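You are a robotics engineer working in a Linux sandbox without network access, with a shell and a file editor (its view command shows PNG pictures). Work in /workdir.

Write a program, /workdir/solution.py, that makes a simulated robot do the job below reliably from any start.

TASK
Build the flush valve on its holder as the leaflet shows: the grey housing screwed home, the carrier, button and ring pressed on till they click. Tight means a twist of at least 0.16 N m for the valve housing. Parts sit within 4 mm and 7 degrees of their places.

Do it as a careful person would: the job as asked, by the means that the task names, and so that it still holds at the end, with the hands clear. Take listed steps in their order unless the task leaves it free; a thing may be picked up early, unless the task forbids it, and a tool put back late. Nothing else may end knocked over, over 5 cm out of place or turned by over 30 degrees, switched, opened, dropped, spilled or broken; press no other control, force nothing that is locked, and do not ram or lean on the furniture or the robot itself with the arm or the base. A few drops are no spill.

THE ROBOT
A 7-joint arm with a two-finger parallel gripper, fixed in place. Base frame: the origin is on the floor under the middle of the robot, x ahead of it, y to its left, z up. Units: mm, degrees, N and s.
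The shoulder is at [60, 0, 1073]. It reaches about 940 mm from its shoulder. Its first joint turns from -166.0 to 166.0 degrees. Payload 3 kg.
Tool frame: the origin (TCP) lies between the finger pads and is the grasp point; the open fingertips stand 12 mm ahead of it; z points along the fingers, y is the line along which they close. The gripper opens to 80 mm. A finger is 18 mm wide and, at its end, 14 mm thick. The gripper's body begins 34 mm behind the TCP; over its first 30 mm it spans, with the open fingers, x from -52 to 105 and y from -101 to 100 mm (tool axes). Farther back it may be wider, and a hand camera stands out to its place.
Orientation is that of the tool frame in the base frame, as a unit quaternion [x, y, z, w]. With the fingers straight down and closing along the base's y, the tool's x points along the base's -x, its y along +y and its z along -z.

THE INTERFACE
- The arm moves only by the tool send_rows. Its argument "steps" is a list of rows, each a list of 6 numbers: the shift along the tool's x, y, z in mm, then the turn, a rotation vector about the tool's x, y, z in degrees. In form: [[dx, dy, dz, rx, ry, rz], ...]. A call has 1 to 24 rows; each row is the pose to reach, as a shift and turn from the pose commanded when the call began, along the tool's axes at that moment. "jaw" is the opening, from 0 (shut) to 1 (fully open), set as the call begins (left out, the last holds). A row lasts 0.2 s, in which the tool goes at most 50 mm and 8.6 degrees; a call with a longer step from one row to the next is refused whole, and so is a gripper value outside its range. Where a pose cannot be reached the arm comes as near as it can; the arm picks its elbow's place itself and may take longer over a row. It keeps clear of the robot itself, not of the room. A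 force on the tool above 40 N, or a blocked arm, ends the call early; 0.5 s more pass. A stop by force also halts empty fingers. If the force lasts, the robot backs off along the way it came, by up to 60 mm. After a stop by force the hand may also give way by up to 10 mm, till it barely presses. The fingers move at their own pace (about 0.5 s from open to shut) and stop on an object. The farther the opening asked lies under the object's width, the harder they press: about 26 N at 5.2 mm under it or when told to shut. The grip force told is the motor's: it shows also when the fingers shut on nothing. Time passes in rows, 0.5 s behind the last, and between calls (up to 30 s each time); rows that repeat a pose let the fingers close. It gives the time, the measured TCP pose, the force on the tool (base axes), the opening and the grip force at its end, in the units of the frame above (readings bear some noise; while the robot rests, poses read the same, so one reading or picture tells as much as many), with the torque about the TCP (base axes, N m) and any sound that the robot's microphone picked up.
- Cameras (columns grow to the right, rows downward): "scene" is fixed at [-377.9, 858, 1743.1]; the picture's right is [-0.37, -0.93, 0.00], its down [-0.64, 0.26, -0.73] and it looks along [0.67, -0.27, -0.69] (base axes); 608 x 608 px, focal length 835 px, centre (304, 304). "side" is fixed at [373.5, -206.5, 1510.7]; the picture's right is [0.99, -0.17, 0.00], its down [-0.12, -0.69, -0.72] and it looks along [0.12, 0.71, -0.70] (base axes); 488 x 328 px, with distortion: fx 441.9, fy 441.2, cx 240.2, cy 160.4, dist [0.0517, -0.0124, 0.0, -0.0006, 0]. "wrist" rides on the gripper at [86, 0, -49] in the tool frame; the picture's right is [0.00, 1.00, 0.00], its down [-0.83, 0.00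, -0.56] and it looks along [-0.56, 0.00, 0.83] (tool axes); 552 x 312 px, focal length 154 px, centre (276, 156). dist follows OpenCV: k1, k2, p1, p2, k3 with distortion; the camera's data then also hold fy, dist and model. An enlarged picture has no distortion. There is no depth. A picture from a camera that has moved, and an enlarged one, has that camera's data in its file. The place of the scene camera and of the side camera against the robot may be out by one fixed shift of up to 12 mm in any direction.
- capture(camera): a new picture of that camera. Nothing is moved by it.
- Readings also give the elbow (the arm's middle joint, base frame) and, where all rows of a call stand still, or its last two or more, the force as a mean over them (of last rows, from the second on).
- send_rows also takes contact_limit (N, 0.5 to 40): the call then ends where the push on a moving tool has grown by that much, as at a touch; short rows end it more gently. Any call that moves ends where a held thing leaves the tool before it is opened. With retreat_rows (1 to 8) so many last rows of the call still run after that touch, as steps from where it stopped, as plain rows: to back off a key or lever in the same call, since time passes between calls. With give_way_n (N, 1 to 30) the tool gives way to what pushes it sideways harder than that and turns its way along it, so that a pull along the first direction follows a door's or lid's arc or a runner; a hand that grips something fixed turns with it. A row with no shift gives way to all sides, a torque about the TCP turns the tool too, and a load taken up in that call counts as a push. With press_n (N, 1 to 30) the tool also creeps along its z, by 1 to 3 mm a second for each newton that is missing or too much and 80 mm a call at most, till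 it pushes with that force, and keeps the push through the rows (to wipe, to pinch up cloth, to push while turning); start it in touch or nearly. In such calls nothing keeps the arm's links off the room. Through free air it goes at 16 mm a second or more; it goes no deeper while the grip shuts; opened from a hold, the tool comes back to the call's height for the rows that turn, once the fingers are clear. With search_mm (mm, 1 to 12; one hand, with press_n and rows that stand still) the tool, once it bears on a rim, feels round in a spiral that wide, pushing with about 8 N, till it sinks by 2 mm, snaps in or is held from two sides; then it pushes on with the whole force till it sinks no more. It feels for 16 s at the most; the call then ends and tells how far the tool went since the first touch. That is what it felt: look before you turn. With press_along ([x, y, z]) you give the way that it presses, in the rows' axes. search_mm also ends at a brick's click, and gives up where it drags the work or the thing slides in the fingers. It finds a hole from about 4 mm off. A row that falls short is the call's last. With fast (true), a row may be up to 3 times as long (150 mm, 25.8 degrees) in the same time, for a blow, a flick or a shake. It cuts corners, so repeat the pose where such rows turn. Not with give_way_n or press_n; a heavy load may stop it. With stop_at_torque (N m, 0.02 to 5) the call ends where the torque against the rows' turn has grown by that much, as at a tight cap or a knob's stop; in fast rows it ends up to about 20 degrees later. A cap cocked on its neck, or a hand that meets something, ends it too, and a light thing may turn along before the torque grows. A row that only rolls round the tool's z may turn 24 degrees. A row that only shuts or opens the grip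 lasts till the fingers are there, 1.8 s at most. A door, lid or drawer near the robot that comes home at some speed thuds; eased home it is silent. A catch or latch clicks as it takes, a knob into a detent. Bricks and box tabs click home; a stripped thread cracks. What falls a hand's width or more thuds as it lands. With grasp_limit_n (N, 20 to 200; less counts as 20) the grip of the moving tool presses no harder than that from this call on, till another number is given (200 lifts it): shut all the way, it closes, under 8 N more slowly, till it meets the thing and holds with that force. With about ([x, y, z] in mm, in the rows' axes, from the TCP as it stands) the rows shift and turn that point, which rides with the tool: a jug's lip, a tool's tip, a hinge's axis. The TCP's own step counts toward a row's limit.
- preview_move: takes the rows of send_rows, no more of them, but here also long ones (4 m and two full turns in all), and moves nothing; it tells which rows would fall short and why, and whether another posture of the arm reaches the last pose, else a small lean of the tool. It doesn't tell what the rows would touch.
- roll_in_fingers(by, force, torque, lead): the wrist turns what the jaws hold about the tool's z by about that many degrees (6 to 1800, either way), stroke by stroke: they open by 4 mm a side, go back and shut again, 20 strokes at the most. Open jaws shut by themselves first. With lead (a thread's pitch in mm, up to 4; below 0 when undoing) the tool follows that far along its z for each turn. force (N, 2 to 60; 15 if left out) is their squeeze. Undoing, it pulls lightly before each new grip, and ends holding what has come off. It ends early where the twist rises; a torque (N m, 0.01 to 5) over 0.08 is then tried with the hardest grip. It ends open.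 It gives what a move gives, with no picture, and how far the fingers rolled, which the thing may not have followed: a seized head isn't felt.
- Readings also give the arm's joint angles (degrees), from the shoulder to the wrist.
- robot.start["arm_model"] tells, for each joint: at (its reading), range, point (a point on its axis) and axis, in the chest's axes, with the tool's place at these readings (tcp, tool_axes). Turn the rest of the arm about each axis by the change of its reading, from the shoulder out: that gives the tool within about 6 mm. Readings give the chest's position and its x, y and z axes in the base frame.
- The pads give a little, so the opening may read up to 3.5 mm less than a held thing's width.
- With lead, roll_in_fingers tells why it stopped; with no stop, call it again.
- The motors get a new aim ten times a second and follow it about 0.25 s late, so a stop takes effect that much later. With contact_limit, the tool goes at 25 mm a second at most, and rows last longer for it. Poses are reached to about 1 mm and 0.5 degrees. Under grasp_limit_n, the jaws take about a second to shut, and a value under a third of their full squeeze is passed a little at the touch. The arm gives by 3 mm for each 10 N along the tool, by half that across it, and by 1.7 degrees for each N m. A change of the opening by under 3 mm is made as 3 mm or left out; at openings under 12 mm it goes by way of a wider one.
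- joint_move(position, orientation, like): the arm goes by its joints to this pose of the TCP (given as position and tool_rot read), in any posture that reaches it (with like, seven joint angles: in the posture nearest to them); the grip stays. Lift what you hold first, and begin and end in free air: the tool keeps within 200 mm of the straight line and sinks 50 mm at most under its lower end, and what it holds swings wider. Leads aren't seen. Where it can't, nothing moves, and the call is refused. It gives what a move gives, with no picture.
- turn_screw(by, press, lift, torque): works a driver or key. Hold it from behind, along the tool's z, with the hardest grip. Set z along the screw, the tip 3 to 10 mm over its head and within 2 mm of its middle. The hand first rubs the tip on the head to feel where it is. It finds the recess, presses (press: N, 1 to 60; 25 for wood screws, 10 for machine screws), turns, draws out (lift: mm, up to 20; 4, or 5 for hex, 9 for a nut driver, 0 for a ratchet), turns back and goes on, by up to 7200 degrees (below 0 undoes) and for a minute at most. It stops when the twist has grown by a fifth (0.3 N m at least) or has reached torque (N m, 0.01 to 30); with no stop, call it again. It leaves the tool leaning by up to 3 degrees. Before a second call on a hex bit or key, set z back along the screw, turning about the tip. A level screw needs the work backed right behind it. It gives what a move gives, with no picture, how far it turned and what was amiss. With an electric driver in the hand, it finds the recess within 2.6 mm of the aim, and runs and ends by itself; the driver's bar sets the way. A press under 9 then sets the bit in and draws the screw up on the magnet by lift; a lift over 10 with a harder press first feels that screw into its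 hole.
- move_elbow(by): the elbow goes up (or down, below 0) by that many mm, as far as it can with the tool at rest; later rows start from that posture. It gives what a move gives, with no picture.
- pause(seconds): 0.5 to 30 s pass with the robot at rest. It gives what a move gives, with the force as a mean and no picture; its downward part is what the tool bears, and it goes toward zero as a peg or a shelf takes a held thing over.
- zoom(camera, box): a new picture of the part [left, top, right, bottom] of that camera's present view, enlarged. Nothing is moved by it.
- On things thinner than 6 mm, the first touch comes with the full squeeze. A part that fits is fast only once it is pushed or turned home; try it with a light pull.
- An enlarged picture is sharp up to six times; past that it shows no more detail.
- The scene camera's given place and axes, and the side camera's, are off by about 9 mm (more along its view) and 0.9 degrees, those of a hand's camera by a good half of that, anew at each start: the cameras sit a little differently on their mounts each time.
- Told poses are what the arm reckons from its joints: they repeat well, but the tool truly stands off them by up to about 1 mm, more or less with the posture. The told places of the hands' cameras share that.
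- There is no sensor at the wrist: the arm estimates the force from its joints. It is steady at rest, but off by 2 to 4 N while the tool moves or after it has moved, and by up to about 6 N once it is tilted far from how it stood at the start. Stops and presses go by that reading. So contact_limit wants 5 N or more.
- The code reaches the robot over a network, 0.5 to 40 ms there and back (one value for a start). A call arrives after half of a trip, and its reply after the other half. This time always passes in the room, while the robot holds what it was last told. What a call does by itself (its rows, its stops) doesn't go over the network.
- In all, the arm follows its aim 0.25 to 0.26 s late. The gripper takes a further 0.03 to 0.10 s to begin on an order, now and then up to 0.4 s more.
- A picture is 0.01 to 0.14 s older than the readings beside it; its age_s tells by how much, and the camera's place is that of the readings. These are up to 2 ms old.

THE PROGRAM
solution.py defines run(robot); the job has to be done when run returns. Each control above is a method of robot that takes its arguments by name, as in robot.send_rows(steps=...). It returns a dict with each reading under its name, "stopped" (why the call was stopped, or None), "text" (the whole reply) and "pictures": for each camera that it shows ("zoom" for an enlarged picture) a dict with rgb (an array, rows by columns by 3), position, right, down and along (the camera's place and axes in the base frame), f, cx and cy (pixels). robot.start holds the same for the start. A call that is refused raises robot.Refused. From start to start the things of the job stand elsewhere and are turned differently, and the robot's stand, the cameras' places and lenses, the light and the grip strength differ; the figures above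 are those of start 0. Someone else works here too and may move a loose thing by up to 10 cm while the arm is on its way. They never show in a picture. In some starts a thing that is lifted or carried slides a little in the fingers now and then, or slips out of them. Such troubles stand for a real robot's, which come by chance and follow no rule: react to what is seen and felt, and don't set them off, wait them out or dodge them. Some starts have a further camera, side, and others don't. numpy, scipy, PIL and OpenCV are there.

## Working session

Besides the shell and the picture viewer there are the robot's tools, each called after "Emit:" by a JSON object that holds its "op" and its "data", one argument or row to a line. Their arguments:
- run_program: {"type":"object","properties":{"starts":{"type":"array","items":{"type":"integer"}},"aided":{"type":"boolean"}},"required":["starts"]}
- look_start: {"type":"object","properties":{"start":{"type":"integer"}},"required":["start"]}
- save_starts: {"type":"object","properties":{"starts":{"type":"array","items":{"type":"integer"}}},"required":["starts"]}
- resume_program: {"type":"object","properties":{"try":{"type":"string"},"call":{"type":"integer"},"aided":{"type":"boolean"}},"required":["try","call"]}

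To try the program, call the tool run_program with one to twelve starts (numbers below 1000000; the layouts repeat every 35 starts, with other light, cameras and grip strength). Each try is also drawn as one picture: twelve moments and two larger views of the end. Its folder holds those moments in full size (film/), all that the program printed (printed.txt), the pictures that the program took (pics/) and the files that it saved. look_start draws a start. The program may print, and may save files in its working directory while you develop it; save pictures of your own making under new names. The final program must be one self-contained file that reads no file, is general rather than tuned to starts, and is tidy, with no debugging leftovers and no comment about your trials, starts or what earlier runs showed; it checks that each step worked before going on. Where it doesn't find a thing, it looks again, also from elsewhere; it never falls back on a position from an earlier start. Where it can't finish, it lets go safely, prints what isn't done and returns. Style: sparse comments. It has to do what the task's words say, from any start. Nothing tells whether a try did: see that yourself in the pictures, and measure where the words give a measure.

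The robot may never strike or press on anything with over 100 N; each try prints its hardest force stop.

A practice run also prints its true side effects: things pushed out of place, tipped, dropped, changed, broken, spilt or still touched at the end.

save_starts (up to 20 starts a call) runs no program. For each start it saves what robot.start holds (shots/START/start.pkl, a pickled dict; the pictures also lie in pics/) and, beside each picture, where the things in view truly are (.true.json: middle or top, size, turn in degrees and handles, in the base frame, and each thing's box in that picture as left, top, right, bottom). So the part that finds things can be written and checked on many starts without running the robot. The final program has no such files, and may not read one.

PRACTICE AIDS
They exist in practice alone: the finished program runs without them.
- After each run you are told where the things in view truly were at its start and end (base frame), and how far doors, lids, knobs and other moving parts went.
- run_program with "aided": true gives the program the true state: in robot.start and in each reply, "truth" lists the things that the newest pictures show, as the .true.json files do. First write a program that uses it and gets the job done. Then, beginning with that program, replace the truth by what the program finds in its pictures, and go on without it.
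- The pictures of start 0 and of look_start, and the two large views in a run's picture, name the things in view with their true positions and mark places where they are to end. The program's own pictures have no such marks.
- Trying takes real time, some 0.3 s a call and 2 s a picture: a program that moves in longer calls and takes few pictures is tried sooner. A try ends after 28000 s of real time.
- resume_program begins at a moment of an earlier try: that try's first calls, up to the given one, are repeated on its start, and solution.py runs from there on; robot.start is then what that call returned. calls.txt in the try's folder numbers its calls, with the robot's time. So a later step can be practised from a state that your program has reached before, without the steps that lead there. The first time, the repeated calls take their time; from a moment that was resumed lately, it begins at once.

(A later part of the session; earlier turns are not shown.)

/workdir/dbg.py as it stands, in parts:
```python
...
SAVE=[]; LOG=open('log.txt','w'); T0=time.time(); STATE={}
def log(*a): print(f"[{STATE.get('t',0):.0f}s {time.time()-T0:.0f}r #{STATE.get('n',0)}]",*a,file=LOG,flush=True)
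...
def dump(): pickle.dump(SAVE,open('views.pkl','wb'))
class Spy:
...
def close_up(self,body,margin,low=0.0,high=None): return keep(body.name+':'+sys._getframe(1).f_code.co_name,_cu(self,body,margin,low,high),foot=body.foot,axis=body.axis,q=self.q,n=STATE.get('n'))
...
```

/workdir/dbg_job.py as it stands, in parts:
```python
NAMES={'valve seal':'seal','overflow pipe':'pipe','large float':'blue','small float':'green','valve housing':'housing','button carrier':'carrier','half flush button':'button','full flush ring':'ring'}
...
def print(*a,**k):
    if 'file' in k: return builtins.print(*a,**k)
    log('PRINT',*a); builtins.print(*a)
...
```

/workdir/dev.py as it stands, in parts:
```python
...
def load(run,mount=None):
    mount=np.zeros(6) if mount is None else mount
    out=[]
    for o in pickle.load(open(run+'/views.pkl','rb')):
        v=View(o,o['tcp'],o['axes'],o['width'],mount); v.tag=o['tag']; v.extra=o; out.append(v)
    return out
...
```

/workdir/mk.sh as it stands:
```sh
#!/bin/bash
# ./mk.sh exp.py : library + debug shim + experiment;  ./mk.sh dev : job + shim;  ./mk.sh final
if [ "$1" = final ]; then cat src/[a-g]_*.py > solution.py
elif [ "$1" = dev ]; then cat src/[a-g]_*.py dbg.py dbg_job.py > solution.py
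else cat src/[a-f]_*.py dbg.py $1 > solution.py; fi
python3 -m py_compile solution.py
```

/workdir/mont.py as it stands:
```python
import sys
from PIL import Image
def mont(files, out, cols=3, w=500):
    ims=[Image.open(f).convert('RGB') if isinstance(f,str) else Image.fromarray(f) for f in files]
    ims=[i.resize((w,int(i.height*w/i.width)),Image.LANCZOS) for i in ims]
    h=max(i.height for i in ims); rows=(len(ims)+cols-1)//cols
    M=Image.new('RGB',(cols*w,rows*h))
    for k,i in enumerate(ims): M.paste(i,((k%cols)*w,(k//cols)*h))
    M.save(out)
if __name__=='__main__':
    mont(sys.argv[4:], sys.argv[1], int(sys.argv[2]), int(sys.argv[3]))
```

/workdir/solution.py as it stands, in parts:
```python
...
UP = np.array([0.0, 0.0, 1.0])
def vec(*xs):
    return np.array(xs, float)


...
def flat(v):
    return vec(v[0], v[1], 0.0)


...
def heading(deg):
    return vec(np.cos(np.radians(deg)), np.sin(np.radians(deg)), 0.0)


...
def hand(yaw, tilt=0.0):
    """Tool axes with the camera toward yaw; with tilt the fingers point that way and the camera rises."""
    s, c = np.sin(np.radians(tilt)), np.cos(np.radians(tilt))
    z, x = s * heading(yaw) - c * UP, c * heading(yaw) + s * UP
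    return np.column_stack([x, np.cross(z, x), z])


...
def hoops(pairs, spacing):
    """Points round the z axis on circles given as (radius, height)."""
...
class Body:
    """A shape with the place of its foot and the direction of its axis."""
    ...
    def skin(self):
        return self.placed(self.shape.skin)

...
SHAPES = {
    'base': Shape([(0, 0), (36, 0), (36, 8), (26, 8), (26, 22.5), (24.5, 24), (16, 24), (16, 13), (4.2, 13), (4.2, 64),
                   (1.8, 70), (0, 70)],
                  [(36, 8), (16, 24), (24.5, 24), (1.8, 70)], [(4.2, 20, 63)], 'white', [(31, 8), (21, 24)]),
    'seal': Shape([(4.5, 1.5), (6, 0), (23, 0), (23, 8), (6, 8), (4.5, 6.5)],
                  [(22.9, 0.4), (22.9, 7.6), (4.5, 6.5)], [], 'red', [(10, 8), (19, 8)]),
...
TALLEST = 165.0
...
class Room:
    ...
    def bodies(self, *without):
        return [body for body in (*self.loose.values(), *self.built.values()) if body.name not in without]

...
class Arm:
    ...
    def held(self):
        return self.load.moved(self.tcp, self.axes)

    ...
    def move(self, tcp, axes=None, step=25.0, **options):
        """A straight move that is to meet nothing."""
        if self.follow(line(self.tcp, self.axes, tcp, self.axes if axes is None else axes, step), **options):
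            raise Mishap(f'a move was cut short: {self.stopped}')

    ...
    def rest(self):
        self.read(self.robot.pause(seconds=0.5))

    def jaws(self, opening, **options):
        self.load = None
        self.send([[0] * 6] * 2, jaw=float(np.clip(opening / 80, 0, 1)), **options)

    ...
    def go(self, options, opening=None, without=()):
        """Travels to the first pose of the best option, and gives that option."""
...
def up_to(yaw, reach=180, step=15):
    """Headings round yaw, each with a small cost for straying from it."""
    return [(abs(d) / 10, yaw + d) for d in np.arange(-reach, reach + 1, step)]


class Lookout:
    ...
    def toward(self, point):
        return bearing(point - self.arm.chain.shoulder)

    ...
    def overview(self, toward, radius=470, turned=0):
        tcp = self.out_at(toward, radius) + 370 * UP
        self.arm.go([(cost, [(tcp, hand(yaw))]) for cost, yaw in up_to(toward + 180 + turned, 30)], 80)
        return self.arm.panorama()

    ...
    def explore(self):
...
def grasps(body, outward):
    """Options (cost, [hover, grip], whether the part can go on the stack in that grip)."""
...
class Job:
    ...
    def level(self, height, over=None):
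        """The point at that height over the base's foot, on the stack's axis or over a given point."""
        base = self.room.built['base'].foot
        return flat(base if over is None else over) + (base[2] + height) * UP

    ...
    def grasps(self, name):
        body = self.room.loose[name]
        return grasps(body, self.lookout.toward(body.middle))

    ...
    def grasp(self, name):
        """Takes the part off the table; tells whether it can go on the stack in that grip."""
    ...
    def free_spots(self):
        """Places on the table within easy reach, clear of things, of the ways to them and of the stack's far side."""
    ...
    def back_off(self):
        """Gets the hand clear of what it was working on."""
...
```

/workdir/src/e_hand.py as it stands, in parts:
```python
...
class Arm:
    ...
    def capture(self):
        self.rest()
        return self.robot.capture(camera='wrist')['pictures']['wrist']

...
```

```bash
cd /workdir && grep -n -A200 "sight blue" runs/020_start4/log.txt | cut -c1-220 | head -60
```

```text
3:[100s 75r #92] sight blue [153.21 836.19 759.96] moved [-1.72 -0.68 -0.  ] 0.99
4:[105s 77r #96] sight blue [153.39 836.14 759.95] moved [ 0.18 -0.05 -0.  ] 0.98
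5-[113s 83r #105] check_load blue [17.77  0.   40.33] [-24.05  -0.08 -52.01] 1.0 w 45.3
6-[113s 83r #105] grasp blue direct False w 45.3 ff 30.6 tilt 24 [84.6 63.3 -1.5 63.3  1.9 29.6 -0.7]
7-[115s 85r #106]    ! send_rows [153.8, 835.3, 939.9] [85.7, 51.8, -3.1, 66.7, 3.3, 37.7, -1.4] stopped in row 6: the held thing left the tool; the commanded pose is now the measured one {'heard': 'thud'}
8-[115s 85r #106] PRINT large float: the large float slipped out of the fingers
9-[122s 91r #119] search_table [] {'housing': ([412.0, 266.0, 769.0], [-0.0, -1.0, 0.0]), 'blue': ([97.0, 823.0, 763.0], [-1.0, -0.2, 0.0])}
10:[132s 96r #126] sight blue [ 96.69 822.26 763.46] moved [-0.11 -0.28 -0.  ] 1.0
11:[138s 99r #130] sight blue [ 96.82 822.36 763.46] moved [0.13 0.09 0.  ] 1.0
12-[146s 106r #139] check_load blue [-20.15   0.19   0.17] [57.3  -0.39 -0.04] 1.0 w 45.3
13-[146s 106r #139] grasp blue direct False w 45.3 ff 30.5 tilt 14 [90.7 67.  -6.7 55.7 13.6 44.7 66.4]
14-[163s 125r #149] check_load blue [-20.12   0.13   0.25] [57.3  -0.24 -0.09] 1.0 w 45.0
15-[179s 140r #164] lower 770.7:0 769.6:1 768.5:1 767.3:0 766.5:-0 765.5:0 764.5:1 763.3:1 762.9:3 762.9:4 762.9:6 762.9:4 drift [ 0.  -0.4] F [ 0.21 -1.16  4.2 ]
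16-[182s 141r #166] set_down [604.4 199.4 812.5]
17-[196s 152r #175] sight seal [305.87 706.17 743.96] moved [-1.17 -0.45  0.  ] 1.0
18-[201s 154r #179] sight seal [305.69 706.26 743.96] moved [-0.19  0.1   0.  ] 1.0
19-[207s 160r #185] check_load seal [-1.23  0.1  14.33] [ -1.25  -0.19 -57.29] 0.99 w 43.1
20-[207s 160r #185] grasp seal direct True w 43.1 ff 30.6 tilt 0 [ 84.3  58.9 -19.4  71.3  20.5  53.4  80.5]
21-[215s 166r #191] check_load seal [-1.06  0.01 14.24] [ -1.3    0.68 -57.28] 1.0 w 43.1
22-[216s 167r #193] aim base [ 0.2   0.43 70.  ] 0.96
23-[267s 202r #240] lower 830.4:1 828.9:2 827.6:2 825.9:2 824.3:2 823.6:3 823.6:7 823.1:8 823.0:11 822.9:15 822.7:17 822.7:21 822.1:24 819.1:20 817.7:20 816.3:21 814.8:21 813.3:21 811.1:20 810.0:21 808.8:21 807.4:20 805.
24-[272s 204r #244] inspect seal 0.37774672857256064 0.96 [ 0.26  0.45 24.  ]
25-[295s 232r #263] lower 794.0:2 792.6:1 791.2:1 790.1:2 790.1:5 790.1:8 790.1:12 790.0:14 789.8:19 789.7:21 789.7:23 789.6:28 789.6:30 789.6:35 789.8:12 drift [0.1 0.3] F [ 0.24 -2.12 11.59]
26-[298s 233r #264] press ('seal', np.float64(0.37774672857256064), 29) -0.36 0
27-[304s 238r #272] sight pipe [216.3  650.56 814.96] moved [-0.87  0.21  0.  ] 1.0
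28-[309s 240r #276] sight pipe [215.99 650.37 814.96] moved [-0.31 -0.19  0.  ] 0.97
29-[316s 246r #285] check_load pipe [  0.05  -1.11 130.51] [  0.84   0.29 -57.29] 0.99 w 26.0
30-[316s 246r #285] grasp pipe direct True w 26.0 ff 31.2 tilt 0 [69.9 31.1  7.5 99.2 -4.7 49.8 77.7]
31-[320s 250r #288] check_load pipe [  0.3   -1.13 130.15] [  1.16   0.57 -57.29] 0.93 w 26.0
32-[323s 252r #293] aim seal [ 0.59  0.29 32.  ] 0.97
33-[344s 273r #310] lower 795.7:0 794.5:1 792.9:2 791.9:2 791.8:6 791.8:8 791.7:12 791.7:14 791.7:18 791.6:20 791.8:8 drift [-0.6  1.3] F [-1.73 -2.77  8.06]
34-[348s 277r #314] inspect pipe -0.22165590886299924 0.98 [ 0.09 -0.08 32.  ]
35:[356s 281r #321] sight blue [610.5  206.23 763.46] moved [5.38 6.58 0.  ] 0.99
36:[362s 284r #325] sight blue [610.51 206.26 763.46] moved [0.   0.02 0.  ] 1.0
37-[370s 290r #334] check_load blue [-19.51   0.03   0.65] [57.3  -0.13 -0.34] 1.0 w 45.0
38-[370s 290r #334] grasp blue direct False w 45.0 ff 31.2 tilt 0 [ 21.5  31.1  -0.9 118.5   0.4  30.5  61.8]
39-[374s 295r #339] check_load blue [-19.55  -0.     0.67] [57.3  -0.08 -0.32] 1.0 w 45.0
40-[388s 306r #352] lower 769.9:1 768.7:1 767.9:2 767.0:3 765.5:3 764.8:3 765.0:3 763.1:2 762.8:4 762.8:7 762.9:3 drift [ 0.2 -0.1] F [-0.23 -0.93  3.24]
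41-[391s 307r #354] set_down [634.6  80.2 813.9]
42:[395s 310r #360] sight blue [629.02  75.93 763.46] moved [-6.01 -3.84  0.  ] 0.99
43:[401s 312r #364] sight blue [629.09  76.09 763.46] moved [0.07 0.16 0.  ] 1.0
44-[409s 316r #373] check_load blue [-19.41  -0.13  -0.8 ] [57.3   0.58  0.14] 1.0 w 45.9
45-[409s 316r #373] grasp blue direct False w 45.9 ff 31.0 tilt 0 [ 13.8  30.   -5.9 121.1   6.3  29.2  62.6]
46-[412s 319r #378] check_load blue [-19.39  -0.11  -0.8 ] [57.3   0.56  0.13] 1.0 w 45.9
47-[428s 330r #394] lower 770.3:2 769.3:1 768.1:2 768.2:2 767.0:3 765.6:3 764.6:3 763.7:3 763.7:5 763.5:7 763.5:3 drift [-0.2  0.5] F [-0.93 -1.43  2.98]
48-[431s 332r #396] set_down [635.2  79.5 812.6]
49:[435s 335r #402] sight blue [632.43  78.45 763.46] moved [-2.86 -2.04  0.  ] 1.0
50:[441s 338r #406] sight blue [632.7   78.7  763.46] moved [0.26 0.25 0.  ] 0.99
51-[449s 343r #415] check_load blue [-19.89   0.08   0.16] [57.3  -0.08  0.07] 1.0 w 45.0
52-[449s 343r #415] grasp blue direct False w 45.0 ff 31.2 tilt 0 [ 13.1  30.4  -5.  120.3   5.3  29.8  64.2]
53-[452s 347r #420] check_load blue [-19.89   0.06   0.16] [57.3  -0.06  0.06] 1.0 w 45.0
54-[469s 362r #436] lower 770.5:1 769.6:1 768.5:2 767.4:2 766.4:3 765.3:4 764.3:3 763.2:3 762.9:5 762.9:8 763.9:2 drift [-0.5  0.4] F [-1.32 -0.92  2.15]
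55-[472s 363r #438] set_down [635.3  79.8 813.5]
56-[472s 363r #438] PRINT large float: no good grip was found
57:[477s 368r #445] sight blue [635.39  79.66 763.46] moved [ 0.39 -0.16  0.  ] 1.0
58:[483s 371r #449] sight blue [635.48  79.67 763.46] moved [0.09 0.01 0.  ] 1.0
59-[491s 377r #458] check_load blue [-20.35  -0.06   0.52] [57.3   0.24 -0.12] 1.0 w 45.0
60-[491s 377r #458] grasp blue direct False w 45.0 ff 31.8 tilt 0 [ 13.6  30.5  -5.4 120.2   5.8  29.1  63.6]
61-[495s 381r #463] check_load blue [-20.33  -0.05   0.53] [57.3   0.22 -0.13] 1.0 w 45.0
62-[511s 395r #479] lower 770.1:-0 769.2:0 768.1:0 767.0:1 765.8:1 764.9:1 764.0:1 764.1:1 763.1:3 763.1:6 763.1:2 drift [-0.1  0. ] F [-1.2   0.05  1.71]
```

View /workdir/runs/020_start4/film.png

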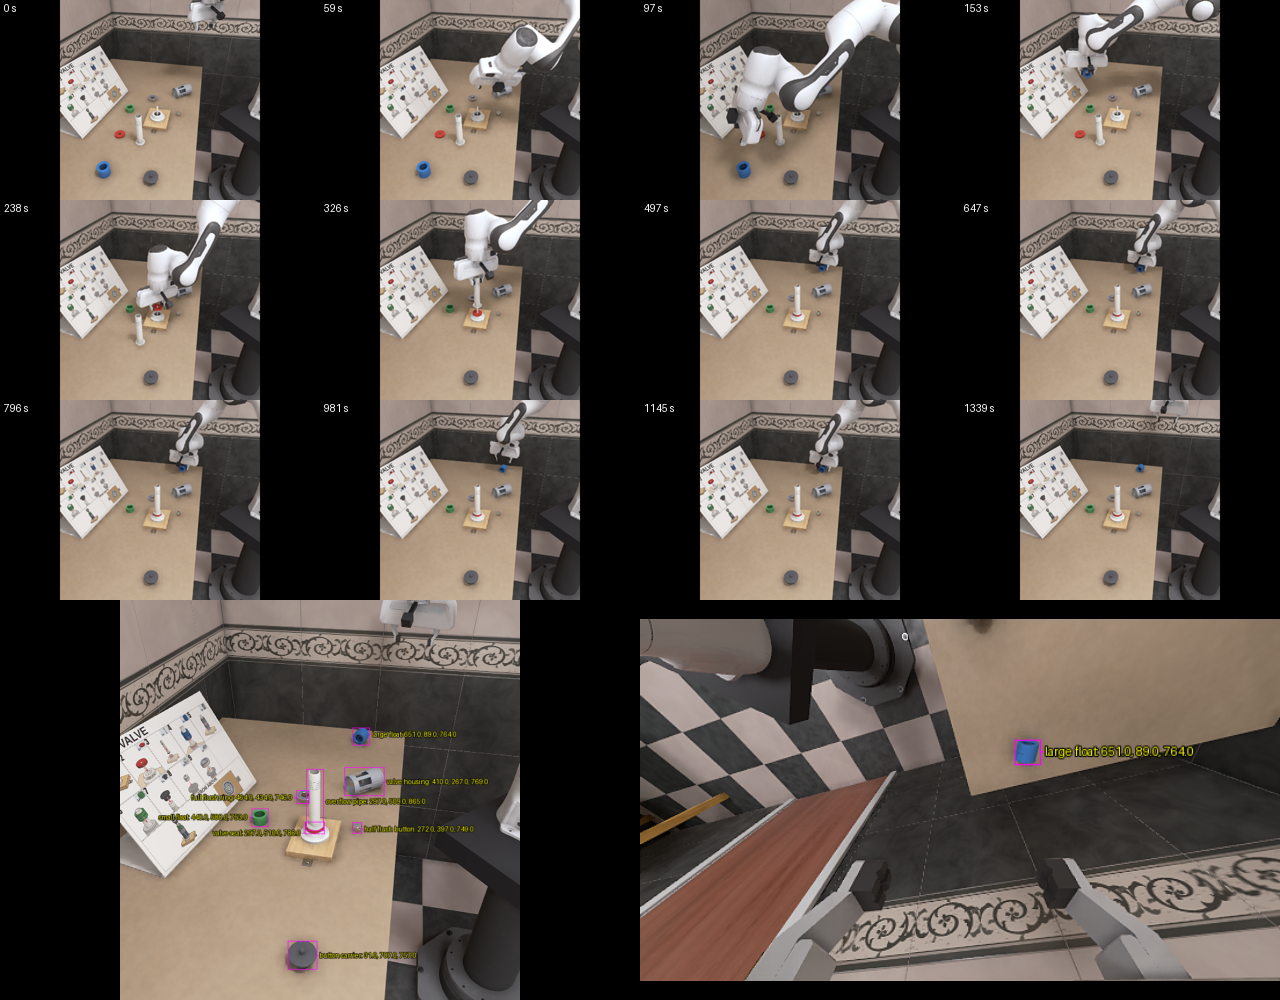

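```bash
cd /workdir && cat showv.py; cat dev.py | head -60; ls runs/020_start4 | head; python3 - <<'E'
import pickle
for r in ('020_start2','020_start4'):
    V=pickle.load(open(f'runs/{r}/views.pkl','rb'))
    print([(i,v['tag'],v.get('n')) for i,v in enumerate(V) if v['tag'].startswith('seal:ch' if r.endswith('2') else 'blue')][:14])
E
```

```text
import pickle,sys
from mont import mont
o=pickle.load(open(sys.argv[1]+'/views.pkl','rb'))
if len(sys.argv)>2: o=[v for v in o if any(k in v['tag'] for k in sys.argv[2:])]
print([v['tag'] for v in o])
mont([v['rgb'] for v in o],'v/a.png',4 if len(o)>6 else 3,480 if len(o)>6 else 552)
import pickle, glob, json, sys
for _f in sorted(glob.glob('/workdir/src/[a-g]_*.py')): exec(compile(open(_f).read(),_f,'exec'))
from mont import mont
np.set_printoptions(precision=2,suppress=True,linewidth=160)
def draw(view, bodies, others=(), k=2):
    im=cv2.resize(view.rgb,None,fx=k,fy=k,interpolation=cv2.INTER_CUBIC)
    for b in bodies:
        _,uv,_,_=view.outline(b,[o for o in list(others)+list(bodies) if o is not b])
        for u in uv: cv2.circle(im,(int((u[0]+.5)*k),int((u[1]+.5)*k)),1,(255,0,255),-1)
    return im
def hough(views,body,rs,zs):
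    out=np.zeros((len(zs),len(rs))); _,w=body.circle(1,0,120); d=np.cross(w,body.axis)
    for v in views:
        gx=cv2.Sobel(v.log,-1,1,0)/8; gy=cv2.Sobel(v.log,-1,0,1)/8
        for i,z in enumerate(zs):
            uv=v.project(body.at(z)+rs[:,None,None]*d[None]); t=unit(np.roll(uv,-1,1)-np.roll(uv,1,1)+1e-9)
            out[i]+=np.sqrt(np.linalg.norm(lookup(gx,uv)*t[...,1:2]-lookup(gy,uv)*t[...,0:1],axis=-1)).mean(1)
    return out/len(views)
def hpeaks(h,rs,zs,n=10):
    from scipy.ndimage import maximum_filter
    m=(h==maximum_filter(h,size=(9,7))); idx=sorted(np.argwhere(m),key=lambda k:-h[tuple(k)])[:n]
    return [(round(float(rs[j]),1),round(float(zs[i]),1),round(float(h[i,j]),2)) for i,j in idx]
def load(run,mount=None):
    mount=np.zeros(6) if mount is None else mount
    out=[]
    for o in pickle.load(open(run+'/views.pkl','rb')):
        v=View(o,o['tcp'],o['axes'],o['width'],mount); v.tag=o['tag']; v.extra=o; out.append(v)
    return out
NAMES={'valve seal':'seal','overflow pipe':'pipe','large float':'blue','small float':'green','valve housing':'housing','button carrier':'carrier','half flush button':'button','full flush ring':'ring'}
def true_parts(n):
    out={}
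    for k,t in pickle.load(open('/workdir/truth20.pkl','rb'))[n%35].items():
        if k in NAMES:
            nm=NAMES[k]; c=vec(*t['centre'])
            out[nm]=Body(nm,c-50*heading(t['yaw']-90),heading(t['yaw']-90)) if nm=='housing' else Body(nm,[c[0],c[1],740])
    return out
def survey_run(n): return f'/workdir/runs/01{5 if n<10 else 6}_start{n}'
def surveys(n,mount=None):
    mount=np.zeros(6) if mount is None else mount
    o=pickle.load(open(survey_run(n)+'/views.pkl','rb')); out=[]
    for w,m in (o[:2],o[2:]):
        big=cv2.resize(w['rgb'],None,fx=3,fy=3,interpolation=cv2.INTER_CUBIC)
        for j in range(2):
            for i in range(3):
                s=np.s_[312*j:312*j+312,552*i:552*i+552]; t=m['rgb'][s].astype(np.float32)
                big[s]=np.clip(t*big[s].mean((0,1))/t.mean((0,1)),0,255)
        out.append(View(dict(rgb=big,f=3*w['f'],cx=3*w['cx'],cy=3*w['cy']),w['tcp'],w['axes'],w['width'],mount))
    return out
calls.txt
film
film.png
log.txt
pics
printed.txt
solution.py
views.pkl
[(18, 'seal:check_load', 152), (19, 'seal:check_load', 158), (21, 'seal:check_load', 188), (23, 'seal:check_load', 227), (26, 'seal:check_load', 272), (27, 'seal:check_load', 280), (29, 'seal:check_load', 315), (31, 'seal:check_load', 356), (34, 'seal:check_load', 401), (35, 'seal:check_load', 409)]
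[(12, 'blue:sight', 92), (13, 'blue:sight', 96), (14, 'blue:check_load', 105), (16, 'blue:sight', 126), (17, 'blue:sight', 130), (18, 'blue:check_load', 139), (19, 'blue:check_load', 149), (32, 'blue:sight', 321), (33, 'blue:sight', 325), (34, 'blue:check_load', 334), (35, 'blue:check_load', 339), (36, 'blue:sight', 360), (37, 'blue:sight', 364), (38, 'blue:check_load', 373)]
```

```bash
cd /workdir && python3 - <<'E'
from dev import *
A=load('runs/020_start2'); B=load('runs/020_start4')
mont([A[i].rgb for i in (18,19,21,23,29,31)]+[B[i].rgb for i in (13,17,18,33,34,37)],'v/a.png',3,500)
E
```

```text
(no output)
```

View /workdir/v/a.png

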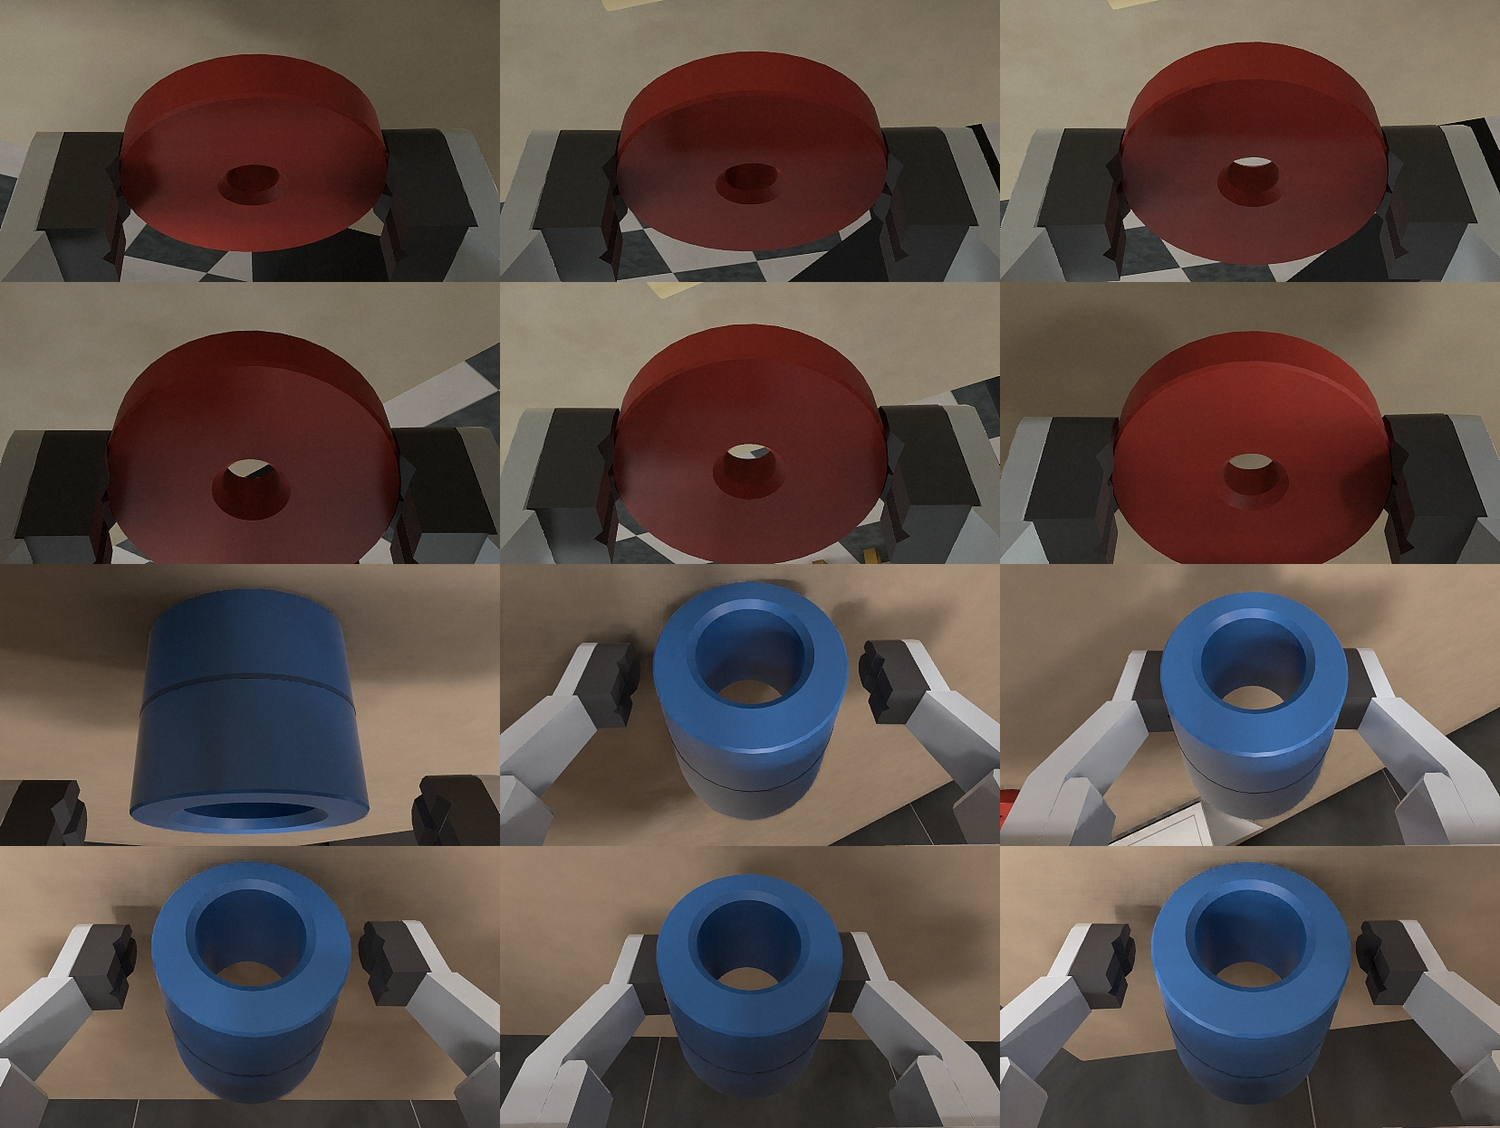

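```bash
cd /workdir && for n in 1 2 3; do echo == $n; grep -E "check_load|  ! |inspect|press|aim" runs/020_start$n/log.txt | cut -c1-150 | grep -v "check_load seal" | awk '{$1="";$2="";print}' | tail -48; done
```

```text
== 1
  #103] check_load housing [-65.61 0.15 5.11] [57.3 0.02 -0.46] 0.95 w 58.2
  #110] check_load housing [-65.62 0.01 4.97] [57.3 -0.05 -0.21] 0.91 w 58.2
  #159] aim base [-0.02 -0.05 70. ] 0.86
  #213] inspect seal -0.0930893929649983 0.97 [ 0.21 0.7 24. ]
  #236] press ('seal', np.float64(-0.0930893929649983), 29) 0.4 0
  #254] check_load pipe [ 0.36 -0.13 132.57] [ -0.8 0.07 -57.29] 0.97 w 25.6
  #258] check_load pipe [ 0.99 -0.41 131.88] [ -0.26 0.16 -57.3 ] 0.95 w 25.6
  #263] aim seal [ 0.49 0.57 32. ] 0.95
  #283] inspect pipe -1.0230256553196568 0.99 [ 0.41 0.29 32. ]
  #303] check_load blue [-0.36 -0.2 42.37] [ 0.19 0.27 -57.3 ] 0.98 w 45.4
  #307] check_load blue [-0.18 -0.24 42.4 ] [ -0.87 0.32 -57.29] 0.95 w 45.4
  #312] aim pipe [ 0.23 -0.29 182. ] 0.97
  #328] inspect blue -1.2553399793894187 0.93 [ 0.23 1.3 36. ]
  #346] check_load housing [-75.19 1.41 -1.41] [57.29 -1.19 0.11] 0.96 w 58.2
  #352] check_load housing [-75.17 1.13 -2.27] [57.28 -0.98 0.92] 0.99 w 58.2
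  #491] ! send_rows [509.9, 507.9, 847.3] [10.0, 59.5, 26.7, 89.9, 71.5, 75.2, 37.4] stopped in row 7: the torque grew by the amount asked
  #499] ! send_rows [510.6, 507.8, 847.6] [13.5, 67.1, 24.7, 74.1, 59.1, 88.5, 45.7] stopped in row 3: the torque grew by the amount asked
  #524] check_load green [ 0.98 0.09 27.08] [ -1.59 -0.26 -57.28] 1.0 w 40.3
  #528] check_load green [ 0.92 0.16 27.09] [ -1.55 -0.16 -57.28] 1.0 w 40.3
  #533] aim pipe [ -0.28 -0.08 182. ] 1.0
  #549] inspect green 0.21266465813744162 0.96 [ 1.08 -0.34 112. ]
  #567] check_load carrier [ 0.08 -0.02 36.47] [ 0.42 0.1 -57.3 ] 0.99 w 9.0
  #571] check_load carrier [-0.17 -0.01 36.59] [ 0.56 0. -57.3 ] 0.89 w 9.0
  #576] aim pipe [ -0.14 -0.21 182. ] 1.0
  #599] ! send_rows [510.0, 509.7, 960.0] [52.7, 29.2, -5.0, 94.2, 3.1, 56.7, 46.9] {'heard': 'snap'}
  #604] inspect carrier -0.29152887015311535 0.91 [ -0.26 0.15 166. ]
  #622] check_load button [-0.09 0.05 16.05] [ 0.19 -0.04 -57.3 ] 1.0 w 22.1
  #627] check_load button [ 0.17 0.03 15.95] [ 0.14 -0.02 -57.3 ] 1.0 w 22.1
  #632] aim carrier [ -0.43 0.05 199.6 ] 0.96
  #653] ! send_rows [509.6, 509.5, 963.0] [52.1, 28.9, -4.2, 94.3, 2.5, 56.6, 46.9] {'heard': 'snap'}
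  #658] inspect button 0.3842338727469041 0.97 [ -0.27 0.1 189. ]
  #676] check_load ring [-1.04 0.06 14.03] [ -0.22 -0.09 -57.3 ] 1.0 w 48.6
  #680] check_load ring [-1. 0.03 14.01] [ -0.18 -0.1 -57.3 ] 0.98 w 48.6
  #685] aim carrier [ -0.43 0.26 199.6 ] 0.95
  #709] ! send_rows [508.0, 509.6, 961.7] [52.4, 28.7, -4.2, 94.7, 2.0, 56.4, 47.5] {'heard': 'snap'}
  #714] inspect ring 1.1046077199931688 0.92 [ -0.46 0.29 189. ]
== 2
  #106] check_load green [ 0.5 -0.12 26.12] [ 0.03 0.17 -57.3 ] 0.99 w 40.2
  #113] check_load green [ 0.96 -0.21 25.95] [ -1.4 0.63 -57.28] 1.0 w 39.9
  #163] aim base [ 0.06 0.1 70. ] 0.96
  #193] aim base [-0.02 -0.06 70. ] 0.98
  #285] aim base [ 0.19 0.18 70. ] 0.98
  #320] aim base [-0.51 -0.19 70. ] 0.98
  #414] aim base [ 0.06 0.06 70. ] 0.95
  #467] inspect seal 0.3387650270717586 0.93 [-0.35 -0.17 24. ]
  #490] press ('seal', np.float64(0.3387650270717586), 29) -0.02 0
  #511] check_load pipe [ 0.81 0.87 131.51] [ -0.13 -0.41 -57.3 ] 0.99 w 25.2
  #515] check_load pipe [ 1.19 0.89 130.98] [ 0.18 -0.49 -57.3 ] 0.97 w 25.2
  #520] aim seal [ 0.01 0.34 32. ] 0.97
  #542] inspect pipe -0.14981272701493253 0.98 [ 0.45 -0.25 32. ]
  #562] check_load blue [ 0.92 0.16 41.18] [ -1.07 -0.39 -57.29] 0.99 w 45.0
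  #566] check_load blue [ 0.92 0.21 41.21] [ -1.23 -0.41 -57.29] 0.99 w 45.0
  #570] aim pipe [ 0.25 -0.65 182. ] 1.0
  #585] inspect blue 0.0020792604241250956 0.99 [ 0.38 -0.16 36. ]
  #605] check_load housing [-75.87 0.8 -1.13] [57.3 -0.65 0.1 ] 0.96 w 57.9
  #611] check_load housing [-76.18 0.23 -1.39] [57.3 -0.24 0.62] 0.98 w 57.9
  #746] ! send_rows [368.5, 509.3, 848.2] [33.8, 51.1, 5.1, 97.7, 73.8, 95.4, 31.2] stopped in row 6: the torque grew by the amount asked;
  #757] ! send_rows [367.8, 509.6, 848.6] [33.3, 53.3, 6.0, 93.4, 69.5, 97.8, 32.9] stopped in row 4: the torque grew by the amount asked;
  #783] check_load green [ 0.68 -0.11 26.51] [ -1.18 0.24 -57.29] 1.0 w 41.1
  #789] check_load green [ 0.74 0.08 26.48] [ -1.25 -0.35 -57.29] 0.98 w 41.1
  #794] aim pipe [ 0.23 -0.44 182. ] 1.0
  #810] inspect green -0.5664675448028902 0.98 [ 0.33 -0.67 112. ]
  #824] ! send_rows [308.1, 753.0, 777.0] [69.2, 73.4, 5.7, 43.7, -6.2, 63.4, 61.9] stopped in row 1: the force on the tool passed its lim
  #828] check_load carrier [ 1.1 0.04 35.84] [ 0.33 -0.14 -57.3 ] 0.98 w 8.7
  #833] check_load carrier [ 1.2 -0.08 35.73] [ 0.41 -0.01 -57.3 ] 0.98 w 8.7
  #838] aim pipe [ 0.04 -0.67 182. ] 1.0
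  #859] ! send_rows [369.9, 508.3, 960.4] [56.9, 15.3, 1.8, 115.6, -0.4, 49.0, 73.9] {'heard': 'snap'}
  #864] inspect carrier 0.22681643447776878 0.97 [ 0.15 -0.55 166. ]
  #882] check_load button [ 0.42 0. 15.26] [ -0.11 -0.41 -57.3 ] 0.98 w 21.9
  #887] check_load button [-0.05 0.02 15.44] [ 0.14 -0.47 -57.3 ] 1.0 w 21.9
  #892] aim carrier [ 0.13 -0.63 199.6 ] 0.98
  #909] ! send_rows [368.5, 509.3, 963.4] [56.3, 15.3, 2.6, 115.0, -1.0, 50.1, 74.3] {'heard': 'snap'}
  #914] inspect button 0.4415599793584306 0.98 [ 0.18 -0.47 189. ]
  #933] check_load ring [ 0.8 -0. 15.25] [ 0.05 -0.32 -57.3 ] 1.0 w 49.2
  #939] check_load ring [ 0.84 -0.01 15.25] [ 0.03 -0.35 -57.3 ] 1.0 w 49.2
  #944] aim carrier [ -0.01 -0.3 199.6 ] 0.98
  #970] ! send_rows [368.9, 509.7, 963.6] [64.8, 15.3, -6.3, 115.1, 2.1, 49.7, 72.2] {'heard': 'snap'}
  #975] inspect ring 1.0874838350225673 0.97 [ -0.37 -0.49 189. ]
== 3
  #108] check_load carrier [-6.21 -0.21 35.98] [ 11.49 0.11 -56.14] 0.97 w 8.9
  #113] check_load carrier [-5.99 -0.09 35.86] [ 11.3 -0.11 -56.17] 0.97 w 8.9
  #150] check_load button [-6.05 -0.12 16.2 ] [ 23.2 0.09 -52.39] 1.0 w 22.0
  #157] check_load button [-5.83 -0.01 16.04] [ 23.5 -0.29 -52.26] 1.0 w 22.0
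  #206] aim base [-0.28 0.2 70. ] 0.95
  #260] inspect seal 0.2718395383958523 0.93 [ 0.44 0.55 24. ]
  #283] press ('seal', np.float64(0.2718395383958523), 29) -0.28 0
  #305] check_load pipe [ 2.23 0.16 128.84] [ 0.52 0.02 -57.3 ] 0.98 w 25.5
  #309] check_load pipe [ 0.72 0.12 130.24] [ -0.02 -0.08 -57.3 ] 0.96 w 25.5
  #314] aim seal [ 1.29 1.25 32. ] 0.78
  #337] inspect pipe -0.39970153045510415 0.97 [-0.89 -0.24 32. ]
  #358] check_load blue [ 0.76 -0.29 41.78] [ -0.14 0.19 -57.3 ] 0.99 w 46.2
  #362] check_load blue [ 0.79 -0.21 41.8 ] [ -0.18 0.05 -57.3 ] 1.0 w 46.2
  #364] aim pipe [ -0.77 -0.04 182. ] 0.99
  #380] inspect blue -0.08657698912156775 0.99 [-0.81 0.01 36. ]
  #401] check_load housing [-73.49 -2.02 2.46] [57.28 1.41 0.39] 0.99 w 58.1
  #408] check_load housing [-73.6 -2.14 2.61] [57.28 1.46 0.34] 0.99 w 58.0
  #587] ! send_rows [579.0, 510.0, 849.0] [70.6, 54.5, -15.3, 92.5, -99.7, 69.4, -30.0] stopped in row 6: the torque grew by the amount as
  #598] ! send_rows [580.0, 510.1, 849.3] [71.9, 50.3, -19.9, 101.5, -121.6, 60.4, -15.7] stopped in row 2: the torque grew by the amount
  #623] check_load green [-0.14 -0.05 26.14] [ 0.25 -0.08 -57.3 ] 0.99 w 40.9
  #628] check_load green [ 0.22 -0.01 26.04] [ -1.1 0.2 -57.29] 1.0 w 40.9
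  #633] aim pipe [ -0.37 -0.05 182. ] 1.0
  #649] inspect green -0.507883218175607 1.0 [ 0.3 0.37 112. ]
  #667] check_load carrier [ 1.07 0.05 35.75] [ 0.56 -0.25 -57.3 ] 0.96 w 8.6
  #672] check_load carrier [ 1.02 -0.01 35.78] [ 0.55 -0.12 -57.3 ] 0.99 w 8.6
  #677] aim pipe [ -0.14 0.55 182. ] 0.98
  #699] ! send_rows [580.1, 511.4, 961.1] [48.7, 39.0, -5.6, 77.9, 3.6, 63.6, -2.3] {'heard': 'snap'}
  #704] inspect carrier 0.28478310503965076 0.94 [ -0.19 0.04 166. ]
  #722] check_load button [ 0.42 -0.03 14.88] [ 0.08 -0.14 -57.3 ] 0.98 w 21.9
  #727] check_load button [ 0.02 -0. 15.08] [ 0.43 -0.16 -57.3 ] 1.0 w 21.9
  #732] aim carrier [ -0.08 0.1 199.6 ] 0.97
  #752] ! send_rows [580.2, 510.2, 964.3] [48.4, 38.5, -5.4, 78.4, 3.7, 63.3, -2.3] {'heard': 'snap'}
  #757] inspect button 0.550959259391675 0.98 [ 0.37 -0.01 189. ]
  #775] check_load ring [ 1.02 -0.07 14. ] [ -0.04 -0.08 -57.3 ] 1.0 w 47.9
  #779] check_load ring [ 1.1 -0.04 13.96] [ -0.09 -0.12 -57.3 ] 1.0 w 47.9
  #784] aim carrier [ 0.15 -0.21 199.6 ] 0.98
  #811] ! send_rows [580.6, 511.4, 963.7] [48.9, 38.6, -5.9, 78.4, 4.1, 62.9, -2.3] {'heard': 'snap'}
  #816] inspect ring 1.087638899612898 0.96 [ -0.24 -0.45 189. ]
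```

```bash
cd /workdir && grep -E -B3 -A3 "#824" runs/020_start2/log.txt | cut -c1-300; sed -n '818,828p' runs/020_start2/calls.txt | cut -c1-330; python3 - <<'E'
from dev import *
A=load('runs/020_start2')
I=[i for i,v in enumerate(A) if v.tag.startswith('carrier')]
mont([A[i].rgb for i in I[:3]],'v/a.png',3,552)
E
```

```text
[929s 757r #810] inspect green -0.5664675448028902 0.98 [  0.33  -0.67 112.  ]
[935s 760r #815] sight carrier [307.32 752.08 757.22] moved [-1.87 -4.13  0.  ] 0.97
[940s 763r #819] sight carrier [307.74 752.26 757.22] moved [0.42 0.18 0.  ] 0.89
[944s 766r #824]    ! send_rows [308.1, 753.0, 777.0] [69.2, 73.4, 5.7, 43.7, -6.2, 63.4, 61.9] stopped in row 1: the force on the tool passed its limit at 40 N (the readings are from after the stop); the commanded pose is now {}
[947s 770r #828] check_load carrier [ 1.1   0.04 35.84] [  0.33  -0.14 -57.3 ] 0.98 w 8.7
[947s 770r #828] grasp carrier direct True w 8.7 ff 31.4 tilt 0 [68.9 67.9  5.9 47.7 -6.1 64.9 62. ]
[953s 778r #833] check_load carrier [ 1.2  -0.08 35.73] [  0.41  -0.01 -57.3 ] 0.98 w 8.7
818 939.6 s pause
819 939.6 s zoom
820 940.3 s send_rows
821 941.0 s send_rows
822 941.7 s send_rows
823 942.4 s send_rows
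824 943.6 s send_rows
825 944.6 s pause
826 946.1 s send_rows
827 947.1 s pause
828 947.1 s zoom
```

View /workdir/v/a.png

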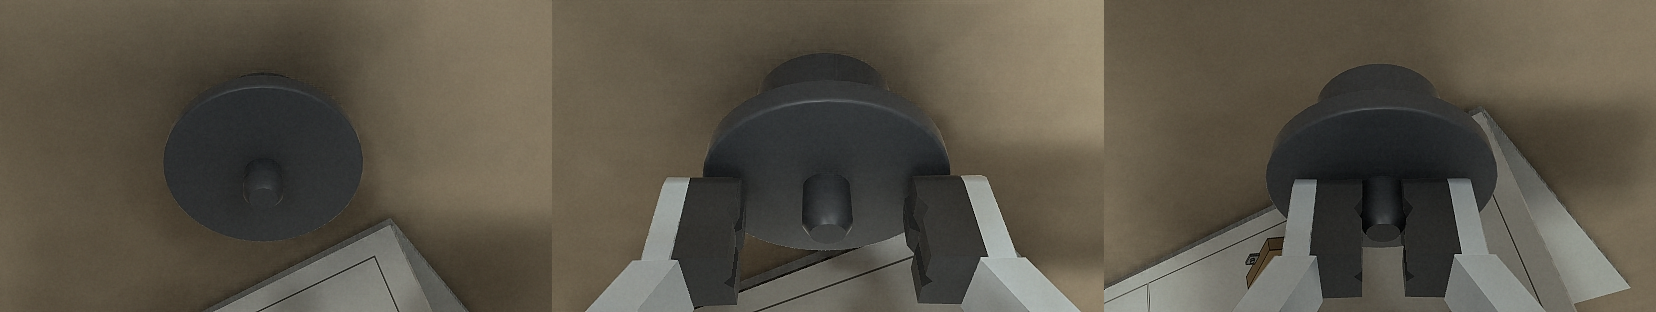

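```bash
cd /workdir && ls runs/020_start4/pics | tail -5; cat > exp20.py <<'E'
def run(robot):
    r=robot.capture(camera='scene')
    for t in r['truth']:
        if any(k in str(t) for k in ('large float','housing')): print(t)
    print(r.keys())
E
./mk.sh exp20.py; ls shots/0/pics; cat shots/0/pics/000_scene.true.json | head -c 1500
```

```text
984_zoom.png
988_zoom.json
988_zoom.png
997_zoom.json
997_zoom.png
000_scene.json
000_scene.png
000_scene.true.json
000_side.json
000_side.png
000_side.true.json
000_wrist.json
000_wrist.png
000_wrist.true.json
{"time_s": 0.0, "things": [{"name": "valve seal", "centre": [462.0, 628.0, 744.0], "size": [44.0, 44.0, 8.0], "yaw": 140.0, "tilt": 0, "foot_top_z": [740.0, 748.0], "box": [218, 363, 247, 388]}, {"name": "overflow pipe", "centre": [202.0, 628.0, 815.0], "size": [41.0, 41.0, 150.0], "yaw": 20.0, "tilt": 0, "foot_top_z": [740.0, 890.0], "box": [275, 437, 306, 522]}, {"name": "large float", "centre": [241.0, 707.0, 760.0], "size": [45.0, 45.0, 40.0], "yaw": -53.0, "tilt": 0, "foot_top_z": [740.0, 780.0], "box": [209, 474, 245, 519]}, {"name": "small float", "centre": [589.0, 532.0, 753.0], "size": [41.0, 41.0, 26.0], "yaw": 47.0, "tilt": 0, "foot_top_z": [740.0, 766.0], "box": [249, 291, 274, 319]}, {"name": "valve housing", "centre": [729.0, 275.0, 769.0], "size": [58.0, 58.0, 100.0], "yaw": 79.0, "tilt": 90, "foot_top_z": [740.0, 798.0], "box": [343, 189, 386, 246]}, {"name": "button carrier", "centre": [386.0, 673.0, 757.0], "size": [52.0, 52.0, 34.0], "yaw": -96.0, "tilt": 0, "foot_top_z": [740.0, 774.0], "box": [202, 397, 236, 429]}, {"name": "half flush button", "centre": [402.0, 366.0, 749.0], "size": [23.0, 23.0, 17.0], "yaw": -144.0, "tilt": 0, "foot_top_z": [740.0, 757.0], "box": [389, 348, 404, 365]}, {"name": "full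 flush ring", "centre": [657.0, 205.0, 746.0], "size": [48.0, 48.0, 13.0], "yaw": 154.0, "tilt": 0, "foot_top_z": [740.0, 753.0], "box": [399, 230, 426, 252]}]}
```

Emit:
{"op": "resume_program", "data": {
  "try": "020_start4",
  "call": 110,
  "aided": true
}}

```text
start 4: the program ran to its end; ended at 119 s after 1 calls; force stops 0; side effects: none; picture: runs/021_start4/film.png
truly, at the start (base frame, mm): valve seal middle [306.0, 707.0, 744.0], turned 142.0 degrees; overflow pipe middle [216.0, 651.0, 815.0], turned 82.0 degrees; large float middle [153.0, 837.0, 760.0], turned 168.0 degrees; small float middle [440.0, 588.0, 753.0], turned 91.0 degrees; valve housing middle [410.0, 267.0, 769.0], turned -5.0 degrees; button carrier middle [31.0, 707.0, 757.0], turned -15.0 degrees; half flush button middle [272.0, 397.0, 749.0], turned -159.0 degrees; full flush ring middle [464.0, 434.0, 746.0], turned 144.0 degrees
truly, at the end (base frame, mm): valve seal middle [306.0, 707.0, 744.0], turned 142.0 degrees; overflow pipe middle [216.0, 651.0, 815.0], turned 82.0 degrees; large float middle [97.0, 823.0, 764.0], turned 103.0 degrees; small float middle [440.0, 588.0, 753.0], turned 91.0 degrees; valve housing middle [410.0, 267.0, 769.0], turned -5.0 degrees; button carrier middle [31.0, 707.0, 757.0], turned -15.0 degrees; half flush button middle [272.0, 397.0, 749.0], turned -159.0 degrees; full flush ring middle [464.0, 434.0, 746.0], turned 144.0 degrees; flush valve leaflet middle [570.0, 741.0, 873.0], turned -55.0 degrees
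{'name': 'large float', 'centre': [97.0, 823.0, 764.0], 'size': [45.0, 45.0, 40.0], 'yaw': 103.0, 'tilt': 90, 'foot_top_z': [736.0, 791.0]}
{'name': 'valve housing', 'centre': [410.0, 267.0, 769.0], 'size': [58.0, 58.0, 100.0], 'yaw': -5.0, 'tilt': 90, 'foot_top_z': [740.0, 798.0]}
dict_keys(['stopped', 'text', 'taken', 'truth', 'pictures'])
```

```bash
cd /workdir && cat > exp21.py <<'E'
def truth_of(robot,name):
    r=robot.capture(camera='scene'); r2=robot.capture(camera='wrist')
    for t in r['truth']+r2['truth']:
        if NAMES.get(t['name'])==name: return t
def toss(job,robot,name,tilt,T,onblock=False):
    arm=job.arm; room=job.room
    def gr(self,n):
        b=room.loose[n]; o=grasps(b,job.lookout.toward(b.middle))
        return [(abs(np.degrees(np.arcsin(x[1][1][1][2,0]))-tilt),)+x[1:] for x in o]
    Job.grasps=gr
    job.grasp(name)
    spots=job.free_spots() if not onblock else [job.level(0)+55*heading(h) for h in range(0,360,60)]
    arm.go([(h/3+2*k,[(s+h*UP,hand(yaw,T))]) for k,s in enumerate(spots) for yaw in range(0,360,30) for h in (range(30,150,12) if not onblock else (130,150))])
    log('release at',arm.tcp,arm.held.axis,arm.held.skin[:,2].min())
    arm.jaws(80); arm.move(arm.tcp+120*UP); p=arm.tcp
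    room.unexplored=TALLEST
    job.lookout.overview(job.lookout.toward(p),np.clip(np.linalg.norm(flat(p-arm.chain.shoulder))-70,400,640))
    room.unexplored=0
    t=truth_of(robot,name); log(name,t); print(name,t['centre'],t['tilt'])
    SAVE[-1].update(truth=t,name=name,known={b.name:(b.foot,b.axis) for b in room.bodies()},colour=job.lookout.colour,table=room.table,outline=job.lookout.outline,board=job.lookout.board)
    c=vec(*t['centre'])
    for turned in (180,90,270):
        try:
            arm.go([(cost+h/8,[(c+h*UP-hand(yaw)@vec(10,0,0),hand(yaw))]) for cost,yaw in up_to(job.lookout.toward(c)+turned,45) for h in (90,120,150,180)],80)
        except Mishap: continue
        arm.rest()
        R=SHAPES[name]; ball=Body('button',c-8*UP)
        arm.close_up(ball,np.hypot(R.radius,R.height/2)+4,low=-20,high=36); SAVE[-1].update(truth=t,name=name,tag='loc:'+name)
    room.fixed.append(c+hoops([(np.hypot(R.radius,R.height/2),h) for h in (-10,10,30)],10))
def run(robot):
    robot=Spy(robot); job=Job(robot); job.lookout.explore()
    k=int(abs(job.level(0)[0]))%3
    plan=[[('ring',40,-90),('button',40,-90),('carrier',24,-90),('pipe',0,90),('green',0,90)],
          [('ring',-12,78),('button',-12,78),('carrier',0,65),('seal',0,85),('pipe',0,30)],
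          [('ring',40,-90,1),('button',0,0,1),('carrier',0,0,1),('blue',0,30,1)]]
    k={439:0,509:1,368:2,580:0,297:1}.get(min((439,509,368,580,297),key=lambda x:abs(x-job.level(0)[0])))
    for p in plan[k]:
        try: toss(job,robot,*p)
        except Mishap as m:
            print(p,m); job.arm.jaws(80); job.back_off()
        except Exception: print(traceback.format_exc()[-400:])
    dump()
E
cat src/[a-g]_*.py dbg.py dbg_job.py exp21.py > solution.py; python3 -m py_compile solution.py
```

```text
(no output)
```

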